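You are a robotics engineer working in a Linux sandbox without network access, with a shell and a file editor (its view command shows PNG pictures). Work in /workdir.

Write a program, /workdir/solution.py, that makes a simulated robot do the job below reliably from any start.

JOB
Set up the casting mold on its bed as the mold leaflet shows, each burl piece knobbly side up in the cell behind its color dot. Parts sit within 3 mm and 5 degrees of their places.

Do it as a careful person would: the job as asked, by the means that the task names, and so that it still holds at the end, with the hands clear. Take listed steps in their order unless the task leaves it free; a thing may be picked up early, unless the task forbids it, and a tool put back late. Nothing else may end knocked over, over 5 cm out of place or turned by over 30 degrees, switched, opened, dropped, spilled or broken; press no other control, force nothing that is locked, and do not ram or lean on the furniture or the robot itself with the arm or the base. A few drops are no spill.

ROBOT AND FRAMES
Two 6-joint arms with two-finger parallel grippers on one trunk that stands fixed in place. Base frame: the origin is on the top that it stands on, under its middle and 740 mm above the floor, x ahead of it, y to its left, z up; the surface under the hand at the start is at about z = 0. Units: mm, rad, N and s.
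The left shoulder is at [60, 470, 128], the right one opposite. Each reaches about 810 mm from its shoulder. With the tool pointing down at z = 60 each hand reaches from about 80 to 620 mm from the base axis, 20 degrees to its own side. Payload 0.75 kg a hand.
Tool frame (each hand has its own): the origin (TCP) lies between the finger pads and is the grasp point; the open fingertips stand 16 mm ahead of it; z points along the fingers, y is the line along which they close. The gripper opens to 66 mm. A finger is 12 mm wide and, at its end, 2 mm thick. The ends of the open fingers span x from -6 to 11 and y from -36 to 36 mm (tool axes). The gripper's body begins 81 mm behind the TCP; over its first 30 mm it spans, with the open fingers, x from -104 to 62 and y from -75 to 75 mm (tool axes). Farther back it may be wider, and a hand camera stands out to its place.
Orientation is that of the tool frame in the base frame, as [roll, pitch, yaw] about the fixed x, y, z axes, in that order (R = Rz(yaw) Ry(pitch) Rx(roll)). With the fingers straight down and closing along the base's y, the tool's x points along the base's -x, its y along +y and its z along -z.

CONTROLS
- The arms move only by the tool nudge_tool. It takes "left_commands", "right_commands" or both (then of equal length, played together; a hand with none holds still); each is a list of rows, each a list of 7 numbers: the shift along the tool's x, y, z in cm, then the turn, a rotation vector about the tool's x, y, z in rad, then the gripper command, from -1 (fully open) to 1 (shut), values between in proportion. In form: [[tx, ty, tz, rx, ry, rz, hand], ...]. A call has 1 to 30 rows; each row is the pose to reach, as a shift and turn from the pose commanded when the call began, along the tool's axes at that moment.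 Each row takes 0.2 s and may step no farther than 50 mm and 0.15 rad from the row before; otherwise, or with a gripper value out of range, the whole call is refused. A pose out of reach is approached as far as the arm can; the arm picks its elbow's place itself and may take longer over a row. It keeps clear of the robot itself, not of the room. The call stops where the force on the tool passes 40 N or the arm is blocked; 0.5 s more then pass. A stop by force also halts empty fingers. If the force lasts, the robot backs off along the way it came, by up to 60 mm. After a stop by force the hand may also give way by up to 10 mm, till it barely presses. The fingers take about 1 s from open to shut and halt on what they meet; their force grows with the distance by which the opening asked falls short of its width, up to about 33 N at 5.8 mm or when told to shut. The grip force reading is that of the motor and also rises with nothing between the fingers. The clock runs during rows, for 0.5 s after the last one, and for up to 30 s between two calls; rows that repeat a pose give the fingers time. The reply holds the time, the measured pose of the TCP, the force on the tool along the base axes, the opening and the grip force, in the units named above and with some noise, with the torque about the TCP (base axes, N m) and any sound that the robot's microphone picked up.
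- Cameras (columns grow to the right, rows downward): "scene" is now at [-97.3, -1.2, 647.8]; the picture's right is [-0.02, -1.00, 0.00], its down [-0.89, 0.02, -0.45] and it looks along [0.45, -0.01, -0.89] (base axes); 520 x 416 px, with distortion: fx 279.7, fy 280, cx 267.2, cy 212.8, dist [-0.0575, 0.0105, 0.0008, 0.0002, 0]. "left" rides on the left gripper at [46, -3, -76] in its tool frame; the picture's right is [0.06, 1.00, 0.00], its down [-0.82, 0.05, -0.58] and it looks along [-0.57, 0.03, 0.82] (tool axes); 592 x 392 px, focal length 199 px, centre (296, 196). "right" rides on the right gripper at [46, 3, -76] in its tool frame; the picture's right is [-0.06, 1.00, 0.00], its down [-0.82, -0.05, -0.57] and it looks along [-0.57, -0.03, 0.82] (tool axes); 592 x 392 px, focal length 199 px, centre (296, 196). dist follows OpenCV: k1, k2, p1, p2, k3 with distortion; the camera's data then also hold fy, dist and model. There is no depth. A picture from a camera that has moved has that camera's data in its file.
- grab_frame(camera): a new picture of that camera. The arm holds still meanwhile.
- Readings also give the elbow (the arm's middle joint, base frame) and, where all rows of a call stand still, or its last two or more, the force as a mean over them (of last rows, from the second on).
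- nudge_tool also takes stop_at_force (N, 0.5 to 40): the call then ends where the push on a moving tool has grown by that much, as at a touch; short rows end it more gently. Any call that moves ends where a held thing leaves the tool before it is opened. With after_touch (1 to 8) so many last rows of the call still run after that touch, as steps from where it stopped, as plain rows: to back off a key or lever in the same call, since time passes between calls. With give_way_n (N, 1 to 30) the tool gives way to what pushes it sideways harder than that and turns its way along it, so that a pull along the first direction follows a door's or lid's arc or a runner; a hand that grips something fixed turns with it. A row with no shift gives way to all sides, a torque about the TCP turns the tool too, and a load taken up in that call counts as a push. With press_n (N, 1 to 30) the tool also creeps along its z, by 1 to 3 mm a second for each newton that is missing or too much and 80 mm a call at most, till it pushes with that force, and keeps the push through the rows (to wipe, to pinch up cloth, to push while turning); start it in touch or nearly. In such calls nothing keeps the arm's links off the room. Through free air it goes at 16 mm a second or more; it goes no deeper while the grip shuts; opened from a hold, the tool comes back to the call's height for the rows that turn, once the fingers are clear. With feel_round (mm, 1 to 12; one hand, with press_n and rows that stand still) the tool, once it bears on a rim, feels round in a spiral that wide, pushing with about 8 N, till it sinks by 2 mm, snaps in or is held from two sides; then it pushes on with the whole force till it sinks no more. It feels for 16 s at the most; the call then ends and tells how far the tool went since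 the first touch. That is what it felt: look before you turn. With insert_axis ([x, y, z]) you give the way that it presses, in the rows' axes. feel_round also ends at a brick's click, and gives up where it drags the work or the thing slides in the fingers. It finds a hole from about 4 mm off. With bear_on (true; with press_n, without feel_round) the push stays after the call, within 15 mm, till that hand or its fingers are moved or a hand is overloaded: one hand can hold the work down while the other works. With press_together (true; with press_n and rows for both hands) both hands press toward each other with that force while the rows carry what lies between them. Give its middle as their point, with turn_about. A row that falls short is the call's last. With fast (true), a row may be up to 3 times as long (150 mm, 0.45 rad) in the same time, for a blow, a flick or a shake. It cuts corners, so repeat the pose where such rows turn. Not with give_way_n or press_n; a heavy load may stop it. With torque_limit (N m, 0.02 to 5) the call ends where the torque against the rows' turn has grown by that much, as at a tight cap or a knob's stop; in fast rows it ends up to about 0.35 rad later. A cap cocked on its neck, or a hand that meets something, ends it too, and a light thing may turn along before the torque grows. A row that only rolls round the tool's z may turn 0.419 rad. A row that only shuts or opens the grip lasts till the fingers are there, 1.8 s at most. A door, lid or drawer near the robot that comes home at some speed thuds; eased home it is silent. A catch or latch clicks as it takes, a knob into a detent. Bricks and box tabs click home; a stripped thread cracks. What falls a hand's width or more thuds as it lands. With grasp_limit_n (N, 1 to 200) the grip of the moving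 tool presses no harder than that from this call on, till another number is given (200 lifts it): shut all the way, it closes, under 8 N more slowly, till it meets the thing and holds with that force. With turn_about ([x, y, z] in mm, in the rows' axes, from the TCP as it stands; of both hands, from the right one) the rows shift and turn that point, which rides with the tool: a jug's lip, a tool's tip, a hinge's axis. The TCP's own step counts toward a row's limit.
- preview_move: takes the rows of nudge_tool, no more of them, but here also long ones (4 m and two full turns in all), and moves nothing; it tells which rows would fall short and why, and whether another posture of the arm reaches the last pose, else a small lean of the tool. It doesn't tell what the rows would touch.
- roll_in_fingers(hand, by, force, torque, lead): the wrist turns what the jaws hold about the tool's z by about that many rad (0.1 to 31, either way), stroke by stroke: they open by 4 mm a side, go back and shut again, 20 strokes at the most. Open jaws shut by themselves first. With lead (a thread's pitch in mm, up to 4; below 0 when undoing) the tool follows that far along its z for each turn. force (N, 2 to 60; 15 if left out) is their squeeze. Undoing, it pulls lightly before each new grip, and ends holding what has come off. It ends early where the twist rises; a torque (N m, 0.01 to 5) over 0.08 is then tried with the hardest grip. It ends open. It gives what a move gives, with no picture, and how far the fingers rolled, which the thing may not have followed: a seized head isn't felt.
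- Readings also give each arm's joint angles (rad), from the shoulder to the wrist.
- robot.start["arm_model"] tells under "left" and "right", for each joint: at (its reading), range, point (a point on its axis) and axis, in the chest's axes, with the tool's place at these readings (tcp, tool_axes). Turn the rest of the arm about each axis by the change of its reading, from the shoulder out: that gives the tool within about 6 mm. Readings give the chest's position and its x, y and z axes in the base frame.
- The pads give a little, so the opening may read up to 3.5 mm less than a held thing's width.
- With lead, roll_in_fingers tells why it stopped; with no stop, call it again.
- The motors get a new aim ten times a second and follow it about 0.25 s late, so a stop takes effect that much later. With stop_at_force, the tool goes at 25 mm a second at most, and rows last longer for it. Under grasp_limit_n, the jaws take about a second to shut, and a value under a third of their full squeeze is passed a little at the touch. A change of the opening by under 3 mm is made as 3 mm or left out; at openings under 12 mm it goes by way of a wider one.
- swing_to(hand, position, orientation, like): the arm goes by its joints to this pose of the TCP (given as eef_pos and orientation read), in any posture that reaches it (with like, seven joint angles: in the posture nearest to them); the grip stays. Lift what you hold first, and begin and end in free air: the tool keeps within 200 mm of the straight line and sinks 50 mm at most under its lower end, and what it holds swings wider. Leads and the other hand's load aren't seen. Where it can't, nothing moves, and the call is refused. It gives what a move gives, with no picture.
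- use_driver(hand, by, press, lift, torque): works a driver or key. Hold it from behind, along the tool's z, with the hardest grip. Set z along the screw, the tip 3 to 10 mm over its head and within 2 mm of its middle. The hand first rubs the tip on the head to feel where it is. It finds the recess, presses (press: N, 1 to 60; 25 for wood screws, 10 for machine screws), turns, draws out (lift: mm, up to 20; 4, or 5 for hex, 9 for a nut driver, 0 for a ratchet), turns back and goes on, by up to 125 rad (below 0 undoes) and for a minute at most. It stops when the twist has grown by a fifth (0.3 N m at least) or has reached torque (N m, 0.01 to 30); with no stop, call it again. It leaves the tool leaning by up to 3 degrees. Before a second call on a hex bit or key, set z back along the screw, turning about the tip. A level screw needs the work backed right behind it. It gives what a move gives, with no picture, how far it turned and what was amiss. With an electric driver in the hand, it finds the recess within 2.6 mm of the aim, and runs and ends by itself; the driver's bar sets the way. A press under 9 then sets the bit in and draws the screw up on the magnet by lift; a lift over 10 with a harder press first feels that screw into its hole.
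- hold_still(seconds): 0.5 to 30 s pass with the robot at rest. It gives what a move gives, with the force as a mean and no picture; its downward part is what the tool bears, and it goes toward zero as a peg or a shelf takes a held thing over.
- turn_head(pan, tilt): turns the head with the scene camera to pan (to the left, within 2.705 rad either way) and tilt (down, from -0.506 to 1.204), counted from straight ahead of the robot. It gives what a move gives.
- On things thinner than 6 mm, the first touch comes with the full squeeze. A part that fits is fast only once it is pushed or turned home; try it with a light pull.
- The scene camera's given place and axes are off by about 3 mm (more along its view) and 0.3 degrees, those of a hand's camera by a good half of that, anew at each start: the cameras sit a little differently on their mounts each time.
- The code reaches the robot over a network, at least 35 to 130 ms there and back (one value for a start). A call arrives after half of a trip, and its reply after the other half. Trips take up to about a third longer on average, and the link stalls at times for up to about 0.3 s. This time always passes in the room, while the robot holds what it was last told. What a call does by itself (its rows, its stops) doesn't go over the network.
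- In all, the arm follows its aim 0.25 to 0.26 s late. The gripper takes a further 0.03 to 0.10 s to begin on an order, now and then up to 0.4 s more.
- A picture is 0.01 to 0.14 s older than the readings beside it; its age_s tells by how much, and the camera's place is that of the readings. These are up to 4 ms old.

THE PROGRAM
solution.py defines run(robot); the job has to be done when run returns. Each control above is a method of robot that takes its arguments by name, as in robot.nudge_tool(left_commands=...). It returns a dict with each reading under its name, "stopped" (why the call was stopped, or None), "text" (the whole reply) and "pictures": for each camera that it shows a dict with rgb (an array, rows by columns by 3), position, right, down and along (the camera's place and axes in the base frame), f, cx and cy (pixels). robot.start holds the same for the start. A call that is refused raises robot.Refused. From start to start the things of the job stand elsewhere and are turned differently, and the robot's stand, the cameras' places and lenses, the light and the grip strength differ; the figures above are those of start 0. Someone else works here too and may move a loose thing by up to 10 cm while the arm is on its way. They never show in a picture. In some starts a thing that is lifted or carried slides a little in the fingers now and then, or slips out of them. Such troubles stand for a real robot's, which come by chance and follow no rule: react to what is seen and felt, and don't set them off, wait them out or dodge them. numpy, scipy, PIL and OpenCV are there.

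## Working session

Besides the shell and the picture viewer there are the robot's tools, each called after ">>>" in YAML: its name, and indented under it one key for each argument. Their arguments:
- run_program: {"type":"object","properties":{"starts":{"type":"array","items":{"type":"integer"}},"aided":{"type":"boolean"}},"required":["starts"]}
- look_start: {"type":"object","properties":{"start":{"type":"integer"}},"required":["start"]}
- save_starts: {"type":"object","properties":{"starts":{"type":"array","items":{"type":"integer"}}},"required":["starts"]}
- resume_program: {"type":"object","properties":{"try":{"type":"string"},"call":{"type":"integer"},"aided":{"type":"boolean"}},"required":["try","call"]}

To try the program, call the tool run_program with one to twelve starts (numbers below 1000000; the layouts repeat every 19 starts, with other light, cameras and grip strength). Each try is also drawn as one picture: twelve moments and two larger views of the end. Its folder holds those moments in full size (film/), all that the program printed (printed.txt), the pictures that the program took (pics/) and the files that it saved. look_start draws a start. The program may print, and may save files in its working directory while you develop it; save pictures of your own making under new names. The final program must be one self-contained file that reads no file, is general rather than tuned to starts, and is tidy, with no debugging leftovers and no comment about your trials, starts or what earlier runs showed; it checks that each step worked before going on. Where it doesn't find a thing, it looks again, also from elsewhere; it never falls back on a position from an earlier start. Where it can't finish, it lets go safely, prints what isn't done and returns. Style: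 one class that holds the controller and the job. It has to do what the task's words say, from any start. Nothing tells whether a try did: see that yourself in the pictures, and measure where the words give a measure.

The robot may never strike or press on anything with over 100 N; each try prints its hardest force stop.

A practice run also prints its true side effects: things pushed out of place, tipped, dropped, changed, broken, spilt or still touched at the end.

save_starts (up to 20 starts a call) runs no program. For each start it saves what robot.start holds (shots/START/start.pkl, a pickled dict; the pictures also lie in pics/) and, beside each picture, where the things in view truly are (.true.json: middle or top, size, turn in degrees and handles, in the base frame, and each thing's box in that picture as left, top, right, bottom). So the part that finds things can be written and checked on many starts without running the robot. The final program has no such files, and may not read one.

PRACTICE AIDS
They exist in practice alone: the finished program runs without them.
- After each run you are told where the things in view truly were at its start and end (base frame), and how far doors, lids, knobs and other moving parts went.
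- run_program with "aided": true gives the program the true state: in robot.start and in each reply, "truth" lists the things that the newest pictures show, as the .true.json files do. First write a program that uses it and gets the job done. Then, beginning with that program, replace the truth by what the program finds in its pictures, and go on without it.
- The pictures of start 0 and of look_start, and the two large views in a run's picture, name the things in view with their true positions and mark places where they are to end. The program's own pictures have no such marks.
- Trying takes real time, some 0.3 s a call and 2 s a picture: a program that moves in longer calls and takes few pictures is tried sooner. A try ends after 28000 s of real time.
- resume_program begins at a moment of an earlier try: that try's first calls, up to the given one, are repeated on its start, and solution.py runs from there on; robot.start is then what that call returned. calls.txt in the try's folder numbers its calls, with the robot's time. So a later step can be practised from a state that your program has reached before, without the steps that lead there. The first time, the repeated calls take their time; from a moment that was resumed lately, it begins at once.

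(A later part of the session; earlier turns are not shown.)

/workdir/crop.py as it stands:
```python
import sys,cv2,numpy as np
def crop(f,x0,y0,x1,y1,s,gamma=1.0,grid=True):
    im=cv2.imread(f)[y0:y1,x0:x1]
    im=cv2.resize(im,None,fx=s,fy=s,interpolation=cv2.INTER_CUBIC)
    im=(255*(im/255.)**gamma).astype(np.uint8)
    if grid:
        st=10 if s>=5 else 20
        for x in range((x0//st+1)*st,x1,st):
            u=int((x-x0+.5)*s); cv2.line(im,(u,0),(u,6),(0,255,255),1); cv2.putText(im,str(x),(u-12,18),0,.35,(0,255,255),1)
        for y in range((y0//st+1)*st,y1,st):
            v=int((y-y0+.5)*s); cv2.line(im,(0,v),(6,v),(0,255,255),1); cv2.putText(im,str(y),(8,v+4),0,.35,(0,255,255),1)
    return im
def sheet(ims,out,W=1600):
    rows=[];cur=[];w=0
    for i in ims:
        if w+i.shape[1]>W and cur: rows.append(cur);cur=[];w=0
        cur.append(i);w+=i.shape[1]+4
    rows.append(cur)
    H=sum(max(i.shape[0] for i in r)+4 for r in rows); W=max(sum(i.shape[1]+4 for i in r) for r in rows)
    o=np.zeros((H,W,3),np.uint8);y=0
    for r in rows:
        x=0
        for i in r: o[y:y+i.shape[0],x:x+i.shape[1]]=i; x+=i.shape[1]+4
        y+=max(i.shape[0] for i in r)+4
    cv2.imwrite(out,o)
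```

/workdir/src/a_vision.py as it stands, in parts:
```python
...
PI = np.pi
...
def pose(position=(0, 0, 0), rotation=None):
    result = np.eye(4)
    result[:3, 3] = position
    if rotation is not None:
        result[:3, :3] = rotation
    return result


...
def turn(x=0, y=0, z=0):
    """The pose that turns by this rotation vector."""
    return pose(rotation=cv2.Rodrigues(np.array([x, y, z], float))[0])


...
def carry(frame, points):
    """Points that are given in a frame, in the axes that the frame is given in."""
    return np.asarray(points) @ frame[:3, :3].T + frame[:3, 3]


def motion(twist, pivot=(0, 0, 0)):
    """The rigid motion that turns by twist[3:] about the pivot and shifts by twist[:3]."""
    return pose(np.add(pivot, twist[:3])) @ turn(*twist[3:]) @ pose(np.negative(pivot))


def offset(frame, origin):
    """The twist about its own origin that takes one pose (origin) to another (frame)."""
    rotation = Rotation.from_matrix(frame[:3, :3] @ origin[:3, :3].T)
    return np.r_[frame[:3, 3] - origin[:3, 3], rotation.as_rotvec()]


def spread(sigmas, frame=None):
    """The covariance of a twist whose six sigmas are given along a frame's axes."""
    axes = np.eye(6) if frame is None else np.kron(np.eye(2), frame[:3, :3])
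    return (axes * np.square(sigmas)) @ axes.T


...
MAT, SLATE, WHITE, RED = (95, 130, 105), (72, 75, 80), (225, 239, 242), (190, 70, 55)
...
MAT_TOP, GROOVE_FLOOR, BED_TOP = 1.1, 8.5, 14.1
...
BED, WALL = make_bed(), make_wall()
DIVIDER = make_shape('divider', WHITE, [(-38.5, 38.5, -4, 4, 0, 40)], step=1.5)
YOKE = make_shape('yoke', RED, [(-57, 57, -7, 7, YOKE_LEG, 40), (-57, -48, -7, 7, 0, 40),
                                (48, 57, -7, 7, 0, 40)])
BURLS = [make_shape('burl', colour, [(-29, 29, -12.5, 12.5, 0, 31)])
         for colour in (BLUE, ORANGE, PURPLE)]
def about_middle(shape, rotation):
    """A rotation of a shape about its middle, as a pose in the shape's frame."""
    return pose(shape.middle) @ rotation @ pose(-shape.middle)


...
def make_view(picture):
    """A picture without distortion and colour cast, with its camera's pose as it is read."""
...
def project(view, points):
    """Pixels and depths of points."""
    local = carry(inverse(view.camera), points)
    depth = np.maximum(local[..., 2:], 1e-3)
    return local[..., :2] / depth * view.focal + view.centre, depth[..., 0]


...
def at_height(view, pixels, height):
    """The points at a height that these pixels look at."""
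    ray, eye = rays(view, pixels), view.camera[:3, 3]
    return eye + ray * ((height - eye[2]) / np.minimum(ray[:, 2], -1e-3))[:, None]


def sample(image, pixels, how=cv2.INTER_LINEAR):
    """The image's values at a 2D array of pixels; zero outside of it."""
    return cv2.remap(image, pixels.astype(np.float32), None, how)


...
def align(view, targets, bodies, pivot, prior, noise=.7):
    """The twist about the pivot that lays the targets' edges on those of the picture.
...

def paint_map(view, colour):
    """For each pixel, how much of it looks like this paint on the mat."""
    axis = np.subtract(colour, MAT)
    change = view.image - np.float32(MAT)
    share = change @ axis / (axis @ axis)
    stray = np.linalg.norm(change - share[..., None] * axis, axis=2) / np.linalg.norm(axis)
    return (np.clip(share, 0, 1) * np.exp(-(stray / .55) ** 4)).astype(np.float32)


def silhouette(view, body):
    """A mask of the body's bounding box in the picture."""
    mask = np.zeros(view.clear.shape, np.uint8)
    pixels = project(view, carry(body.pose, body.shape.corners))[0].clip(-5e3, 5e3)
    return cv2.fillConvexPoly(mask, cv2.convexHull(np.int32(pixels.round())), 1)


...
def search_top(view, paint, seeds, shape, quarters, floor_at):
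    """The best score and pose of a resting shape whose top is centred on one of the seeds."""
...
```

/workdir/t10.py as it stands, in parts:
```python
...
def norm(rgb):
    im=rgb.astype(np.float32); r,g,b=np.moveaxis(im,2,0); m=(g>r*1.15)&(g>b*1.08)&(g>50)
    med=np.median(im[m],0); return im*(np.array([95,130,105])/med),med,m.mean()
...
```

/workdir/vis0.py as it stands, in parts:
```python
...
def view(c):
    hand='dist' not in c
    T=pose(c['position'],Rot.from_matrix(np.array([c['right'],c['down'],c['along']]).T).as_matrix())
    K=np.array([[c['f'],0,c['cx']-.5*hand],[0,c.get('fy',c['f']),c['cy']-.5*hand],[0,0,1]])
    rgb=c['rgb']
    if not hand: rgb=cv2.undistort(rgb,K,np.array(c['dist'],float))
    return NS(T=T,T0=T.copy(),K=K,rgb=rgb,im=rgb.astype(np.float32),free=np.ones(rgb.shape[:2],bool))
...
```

View /workdir/tmp/a.png

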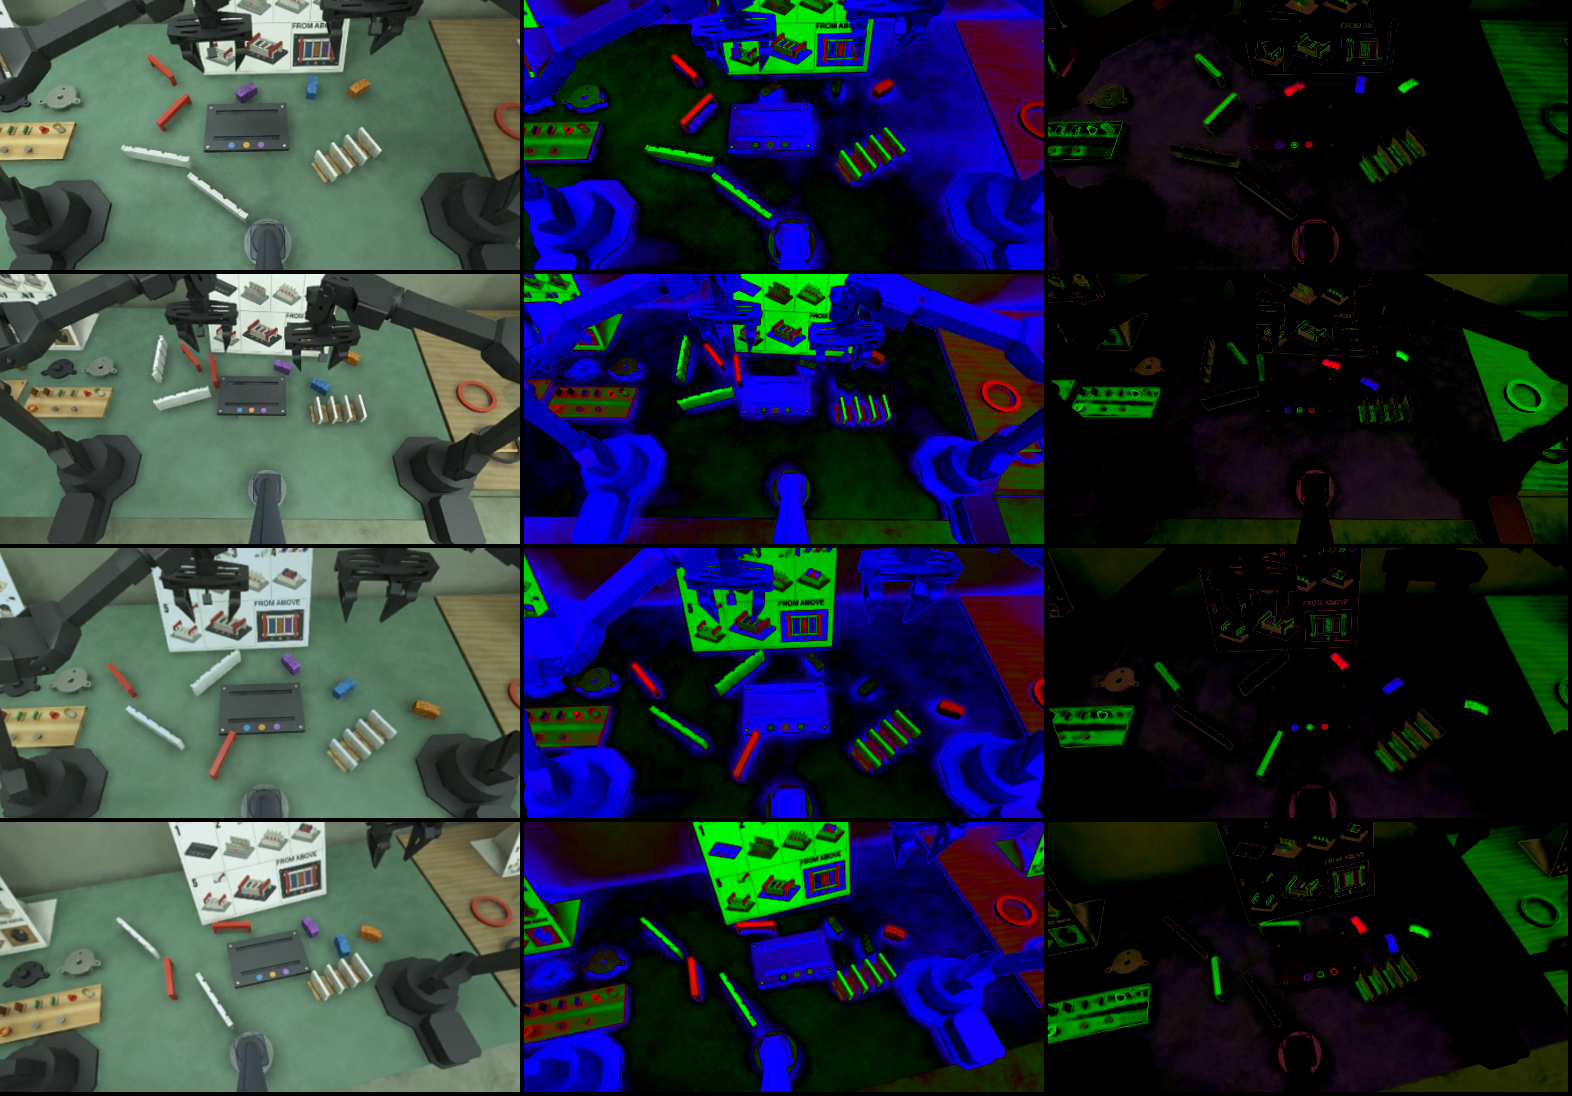

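```bash
cd /workdir; python - <<'E'
s=open('src/a_vision.py').read()
a=s.index('def paint_map'); b=s.index('def silhouette')
s=s[:a]+'''def hue(rgb):
    light = np.log(np.maximum(rgb, 8))
    return light[..., ::2] - light[..., 1:2]


def paint_map(view, colour):
    """For each pixel, how much it looks like a lit top face of this colour on the mat."""
    axis = np.subtract(colour, MAT)
    share = (view.image - np.float32(MAT)) @ axis / (axis @ axis)
    stray = np.linalg.norm(hue(view.image) - hue(colour), axis=2)
    stray /= .55 * np.linalg.norm(hue(MAT) - hue(colour))
    return np.float32(np.clip(np.minimum(share, 2.4 - share), 0, 1) * np.exp(-stray ** 4))


'''+s[b:]
s+='''

def seeds_in(view, paint, stride):
    """Pixels of this paint that look at the part of the table that the arms work on."""
    pixels = np.argwhere(paint > .45)[:, ::-1]
    pixels = pixels[(pixels @ (1, 2 if stride > 2 else 1)) % stride == 0].astype(float)
    spots = at_height(view, pixels, 30)
    return pixels[(spots[:, 0] > -40) & (spots[:, 0] < 680) & (np.abs(spots[:, 1]) < 560)]


def find_bed(view):
    """The bed's pose in the scene camera's picture, or None."""
    paint = paint_map(view, SLATE)
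    seeds = seeds_in(view, cv2.blur(paint, (21, 21)) * .8, 5)
    if not len(seeds):
        return None
    rough = search_top(view, paint, seeds, BED, 0, lambda spots: np.full(len(spots), MAT_TOP))
    fits = []
    for yaw in (0, PI):
        bed = Record(shape=BED, pose=rough.pose @ about_middle(BED, turn(z=yaw)))
        fit = align(view, [bed], [bed], bed.pose[:3, 3], spread((6, 6, .01, 1e-4, 1e-4, .05)))
        bed.pose = motion(fit.twist, bed.pose[:3, 3]) @ bed.pose
        dots = project(view, carry(bed.pose, [(x, y, BED_TOP) for x, y, _, _ in BED.dots]))[0]
        shown = [sample(paint_map(view, dot[3]), pixel[None, None]).item()
                 for dot, pixel in zip(BED.dots, dots)]
        fits.append((np.median(shown) * fit.share, bed.pose))
    score, found = max(fits, key=lambda item: item[0])
    return found if score > .2 else None


def find_leaflets(view):
    """A mask of the big white sheets, and the foot line of the nearest one as two points."""
    white = np.uint8(paint_map(view, WHITE) > .4)
    _, labels, stats, middles = cv2.connectedComponentsWithStats(white)
    sheets, feet = np.zeros_like(white), []
    for label in 1 + np.flatnonzero(stats[1:, cv2.CC_STAT_AREA] > 1500):
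        pixels = np.argwhere(labels == label)[:, ::-1]
        if at_height(view, pixels.astype(float), 0)[:, 0].max() < 750:
            continue
        lowest = np.array([(u, pixels[pixels[:, 0] == u, 1].max() + .5)
                           for u in np.unique(pixels[:, 0])])
        spots = at_height(view, lowest, 0)[:, :2]
        first, second = np.random.default_rng(0).choice(spots, (2, 300))
        normals = (second - first)[:, ::-1] * (1, -1) + 1e-6
        normals /= np.linalg.norm(normals, axis=1)[:, None]
        normals *= np.sign(normals[:, :1])
        behind = np.einsum('kni,ki->kn', spots - first[:, None], normals)
        best = ((np.abs(behind) < 5).sum(1) * (normals[:, 0] > .5)).argmax()
        ends = spots[np.abs(behind[best]) < 5][[0, -1]]
        pixels = pixels[(at_height(view, pixels, 0)[:, :2] - first[best]) @ normals[best] > -4]
        cv2.fillConvexPoly(sheets, cv2.convexHull(np.int32(pixels)), 1)
        feet.append(ends)
    return sheets, feet
'''
open('src/a_vision.py','w').write(s)
E
cat > t16.py <<'E'
import sys; sys.path.insert(0,'src')
from a_vision import *
import pickle,json,time
from crop import sheet
np.set_printoptions(precision=1,suppress=True,linewidth=170)
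NAME={'slotted side wall':WALL,'red clamp yoke':YOKE,'white mold divider':DIVIDER,'blue burl piece':BURLS[0],'orange burl piece':BURLS[1],'purple burl piece':BURLS[2]}
ims=[]
for s in range(19):
    t0=time.time()
    v=make_view(pickle.load(open(f'shots/{s}/start.pkl','rb'))['pictures']['scene'])
    th=json.load(open(f'shots/{s}/pics/000_scene.true.json'))['things']
    bed=find_bed(v); mask,feet=find_leaflets(v)
    print(s,None if bed is None else offset(bed,np.eye(4))[[0,1,2,5]]*[1,1,1,57.3],[f.round().astype(int).tolist() for f in feet])
    im=v.image[...,::-1].clip(0,255).astype(np.uint8).copy(); taken=mask.copy(); out=[]
    for shape,n in ((WALL,2),(DIVIDER,4),(YOKE,2),(BURLS[0],1),(BURLS[1],1),(BURLS[2],1)):
        paint=paint_map(v,shape.colour)
        for k in range(n+1):
            p=paint*(1-taken); seeds=seeds_in(v,p,2)
            if not len(seeds): out.append('-'); continue
            c=[search_top(v,p,seeds,shape,q,lambda x:np.full(len(x),5.*(shape is DIVIDER))) for q in (0,1)]
            b=c[0] if c[0].score>c[1].score-.0 else c[1]
            T=[t for t in th if NAME.get(t['name']) is shape]
            e=min([np.hypot(*(carry(b.pose,shape.middle)[:2]-t['centre'][:2])) for t in T] or [999])
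            out.append('%s%.0f/%.0f:%.0f'%('' if k<n else 'x',c[0].score*100,c[1].score*100,e))
            if k<n:
                m=silhouette(v,Record(shape=shape,pose=b.pose)); taken|=cv2.dilate(m,np.ones((3,3)))
        out.append('|')
    print('   ',' '.join(out),'%.1fs'%(time.time()-t0))
    im[(taken>0)]=im[(taken>0)]//2+np.uint8([100,0,100]); ims.append(im[20:330])
sheet(ims[:9],'tmp/a.png'); sheet(ims[9:],'tmp/b.png')
E
python t16.py
```

```text
0 [307.7  47.   -0.  -89.9] [[[500, 178], [507, -241]]]
    83/39:2 76/39:4 x43/19:276 | 72/36:2 66/31:2 65/32:4 62/30:2 x7/2:105 | 84/62:10 60/60:15 x23/17:50 | 79/74:3 x17/14:295 | 67/70:4 x12/11:816 | 74/71:5 x21/17:180 | 2.0s
1 [313.6   2.5   0.  -89.8] [[[492, 170], [513, -255]]]
    68/59:4 62/59:4 x53/22:500 | 86/41:3 86/41:2 85/41:4 83/40:5 x8/3:135 | 60/63:9 57/54:8 x18/17:307 | 86/86:4 x21/17:339 | 77/75:4 x16/14:303 | 81/85:6 x29/23:175 | 3.1s
2 [308.8  51.8  -0.  -90. ] [[[639, 1071], [694, 823]], [[489, 273], [510, -147]]]
    90/36:3 86/35:1 x41/17:312 | 77/29:5 77/28:4 72/26:3 67/26:5 x5/2:295 | 81/62:3 74/62:7 - | 72/69:3 x17/14:355 | 81/77:4 x10/10:288 | 83/76:5 x21/17:189 | 1.7s
3 [310.8  53.3   0.  -90.2] [[[762, 1120], [776, 933]], [[499, 152], [486, -82]]]
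    77/50:7 60/50:8 x47/42:432 | 81/50:4 76/50:4 75/50:4 68/50:6 x50/50:504 | 78/55:7 75/49:7 - | 71/69:6 x15/13:283 | 68/63:11 x11/10:413 | 79/80:2 x24/19:192 | 2.0s
4 [253.5  -5.3  -0.  -90.3] [[[427, 269], [428, -152]]]
    78/64:9 59/64:2 x55/21:194 | 89/36:9 88/38:10 87/34:9 87/34:10 x8/3:374 | 78/62:18 66/62:20 x22/18:49 | 80/73:13 x21/17:370 | 76/77:9 x15/13:360 | 80/79:14 x28/22:184 | 3.6s
5 [258.6   5.7   0.  -90. ] [[[406, 203], [475, -212]]]
    57/49:6 50/49:8 x44/18:511 | 73/29:8 72/27:9 72/29:7 71/29:8 x5/2:89 | 86/55:8 86/52:6 x18/19:204 | 80/79:9 x20/16:331 | 74/72:6 x10/10:858 | 83/80:9 x25/19:164 | 2.7s
6 [259.9   1.3  -0.  -89.8] [[[473, 276], [473, -147]]]
    71/45:7 44/45:13 x36/17:433 | 59/31:2 58/25:2 56/26:3 55/25:2 x14/6:395 | 79/48:6 64/48:4 x17/17:173 | 76/76:1 x20/16:291 | 62/58:1 x12/12:972 | 75/73:6 x22/18:205 | 2.0s
7 [313.6 -49.9  -0.  -90. ] [[[506, 179], [511, -243]]]
    78/62:5 63/62:5 x47/21:357 | 88/34:3 86/33:4 85/33:5 84/32:5 x26/21:855 | 70/64:1 63/63:5 x17/16:255 | 78/72:4 x19/16:322 | 77/71:1 x16/14:360 | 73/73:5 x25/21:230 | 2.4s
8 [310.2 -52.7  -0.  -89.8] [[[481, -76], [489, -267]], [[498, 735], [502, 645]]]
    73/51:2 62/51:2 x48/51:401 | 78/66:2 77/66:3 77/66:5 75/66:3 x53/66:454 | 83/62:7 42/34:70 x10/9:215 | 80/78:3 x17/14:299 | 73/73:8 x14/12:335 | 76/73:3 x24/19:204 | 4.9s
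9 [313.7  51.5  -0.  -89.9] [[[704, 1084], [739, 849]], [[502, 286], [523, -133]]]
    95/36:1 82/36:2 x53/21:244 | 84/36:4 81/35:1 80/36:3 80/35:1 x4/1:217 | 59/59:11 57/58:33 x18/14:410 | 86/79:6 x18/15:231 | 57/53:7 x15/13:378 | 86/81:3 x27/22:218 | 2.1s
10 [308.4 -50.6   0.  -90. ] [[[472, 268], [479, -156]]]
    65/58:2 61/54:6 x46/20:430 | 82/32:4 82/32:4 81/32:4 80/30:7 x17/20:900 | 79/71:7 64/68:2 x20/20:296 | 81/77:2 x22/18:265 | 67/65:5 x12/11:795 | 80/83:3 x27/22:208 | 3.2s
11 [ 262.1 -100.1    0.   -89.9] [[[432, 73], [461, -350]]]
    87/34:3 84/32:8 x46/28:291 | 74/35:1 69/34:3 68/34:3 63/34:3 x54/34:833 | 85/63:2 62/63:6 x17/16:239 | 88/83:3 x18/14:266 | 69/69:1 x9/9:852 | 81/80:5 x27/21:168 | 2.3s
12 [309.1 -49.9  -0.  -90.3] [[[483, -63], [523, -291]]]
    89/60:5 67/60:3 x62/51:246 | 78/63:2 78/63:3 77/63:3 71/63:4 x71/63:431 | 87/64:2 83/64:7 x19/20:318 | 66/65:9 x19/15:331 | 79/74:5 x18/15:421 | 84/78:6 x23/19:182 | 4.1s
13 [257.   51.8   0.  -89.8] [[[459, 262], [464, -160]]]
    74/61:5 61/61:6 x53/21:298 | 85/36:2 85/36:2 84/36:2 81/36:1 x5/2:115 | 85/61:9 59/61:2 x9/8:54 | 78/78:4 x22/18:326 | 79/79:5 x16/13:359 | 90/85:3 x27/21:173 | 2.7s
14 [258.8 -52.5   0.  -90.1] [[[387, 55], [451, -362]], [[458, 763], [460, 689]]]
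    82/45:3 68/45:3 x48/25:278 | 80/36:4 79/36:6 77/33:8 77/33:9 x46/33:861 | 87/65:4 86/65:3 x16/15:226 | 84/78:5 x18/15:277 | 82/78:7 x14/13:326 | 87/80:6 x26/21:158 | 3.0s
15 [311.7  47.    0.  -89.8] [[[499, 1100], [501, 864]], [[477, 135], [521, -283]]]
    89/40:4 78/40:5 x44/17:282 | 83/30:5 81/30:4 75/27:3 73/26:2 x41/19:449 | 53/57:9 53/52:11 x17/11:48 | 78/74:4 x16/14:311 | 75/71:6 x10/9:376 | 80/81:8 x19/15:207 | 1.5s
16 [310.7  53.6   0.  -90. ] [[[707, 1109], [668, 924]], [[511, 247], [481, -178]]]
    75/39:3 72/39:9 x44/18:461 | 76/31:4 73/28:3 73/29:5 71/29:6 x4/1:297 | 77/57:6 71/57:8 - | 77/71:2 x14/13:295 | 68/68:3 x9/9:350 | 78/72:3 x23/19:165 | 1.2s
17 [ 314.1 -104.1    0.   -90. ] [[[515, -86], [516, -310]], [[513, 955], [508, 740]]]
    84/36:4 82/36:6 x43/35:396 | 76/56:7 75/56:6 74/56:3 72/56:5 x46/56:365 | 58/58:11 52/41:2 x9/9:209 | 79/75:10 x15/13:310 | 82/76:8 x10/10:348 | 86/83:6 x26/21:228 | 2.1s
18 [262.4  49.    0.  -90.3] [[[894, 1080], [805, 949]], [[417, 206], [425, -214]]]
    51/35:1 48/35:3 x32/14:517 | 57/23:1 55/23:5 55/22:3 55/22:1 - | 72/57:4 69/53:1 - | 63/62:2 x14/12:341 | 69/65:1 x6/6:389 | 74/69:2 x21/17:164 | 1.6s
```

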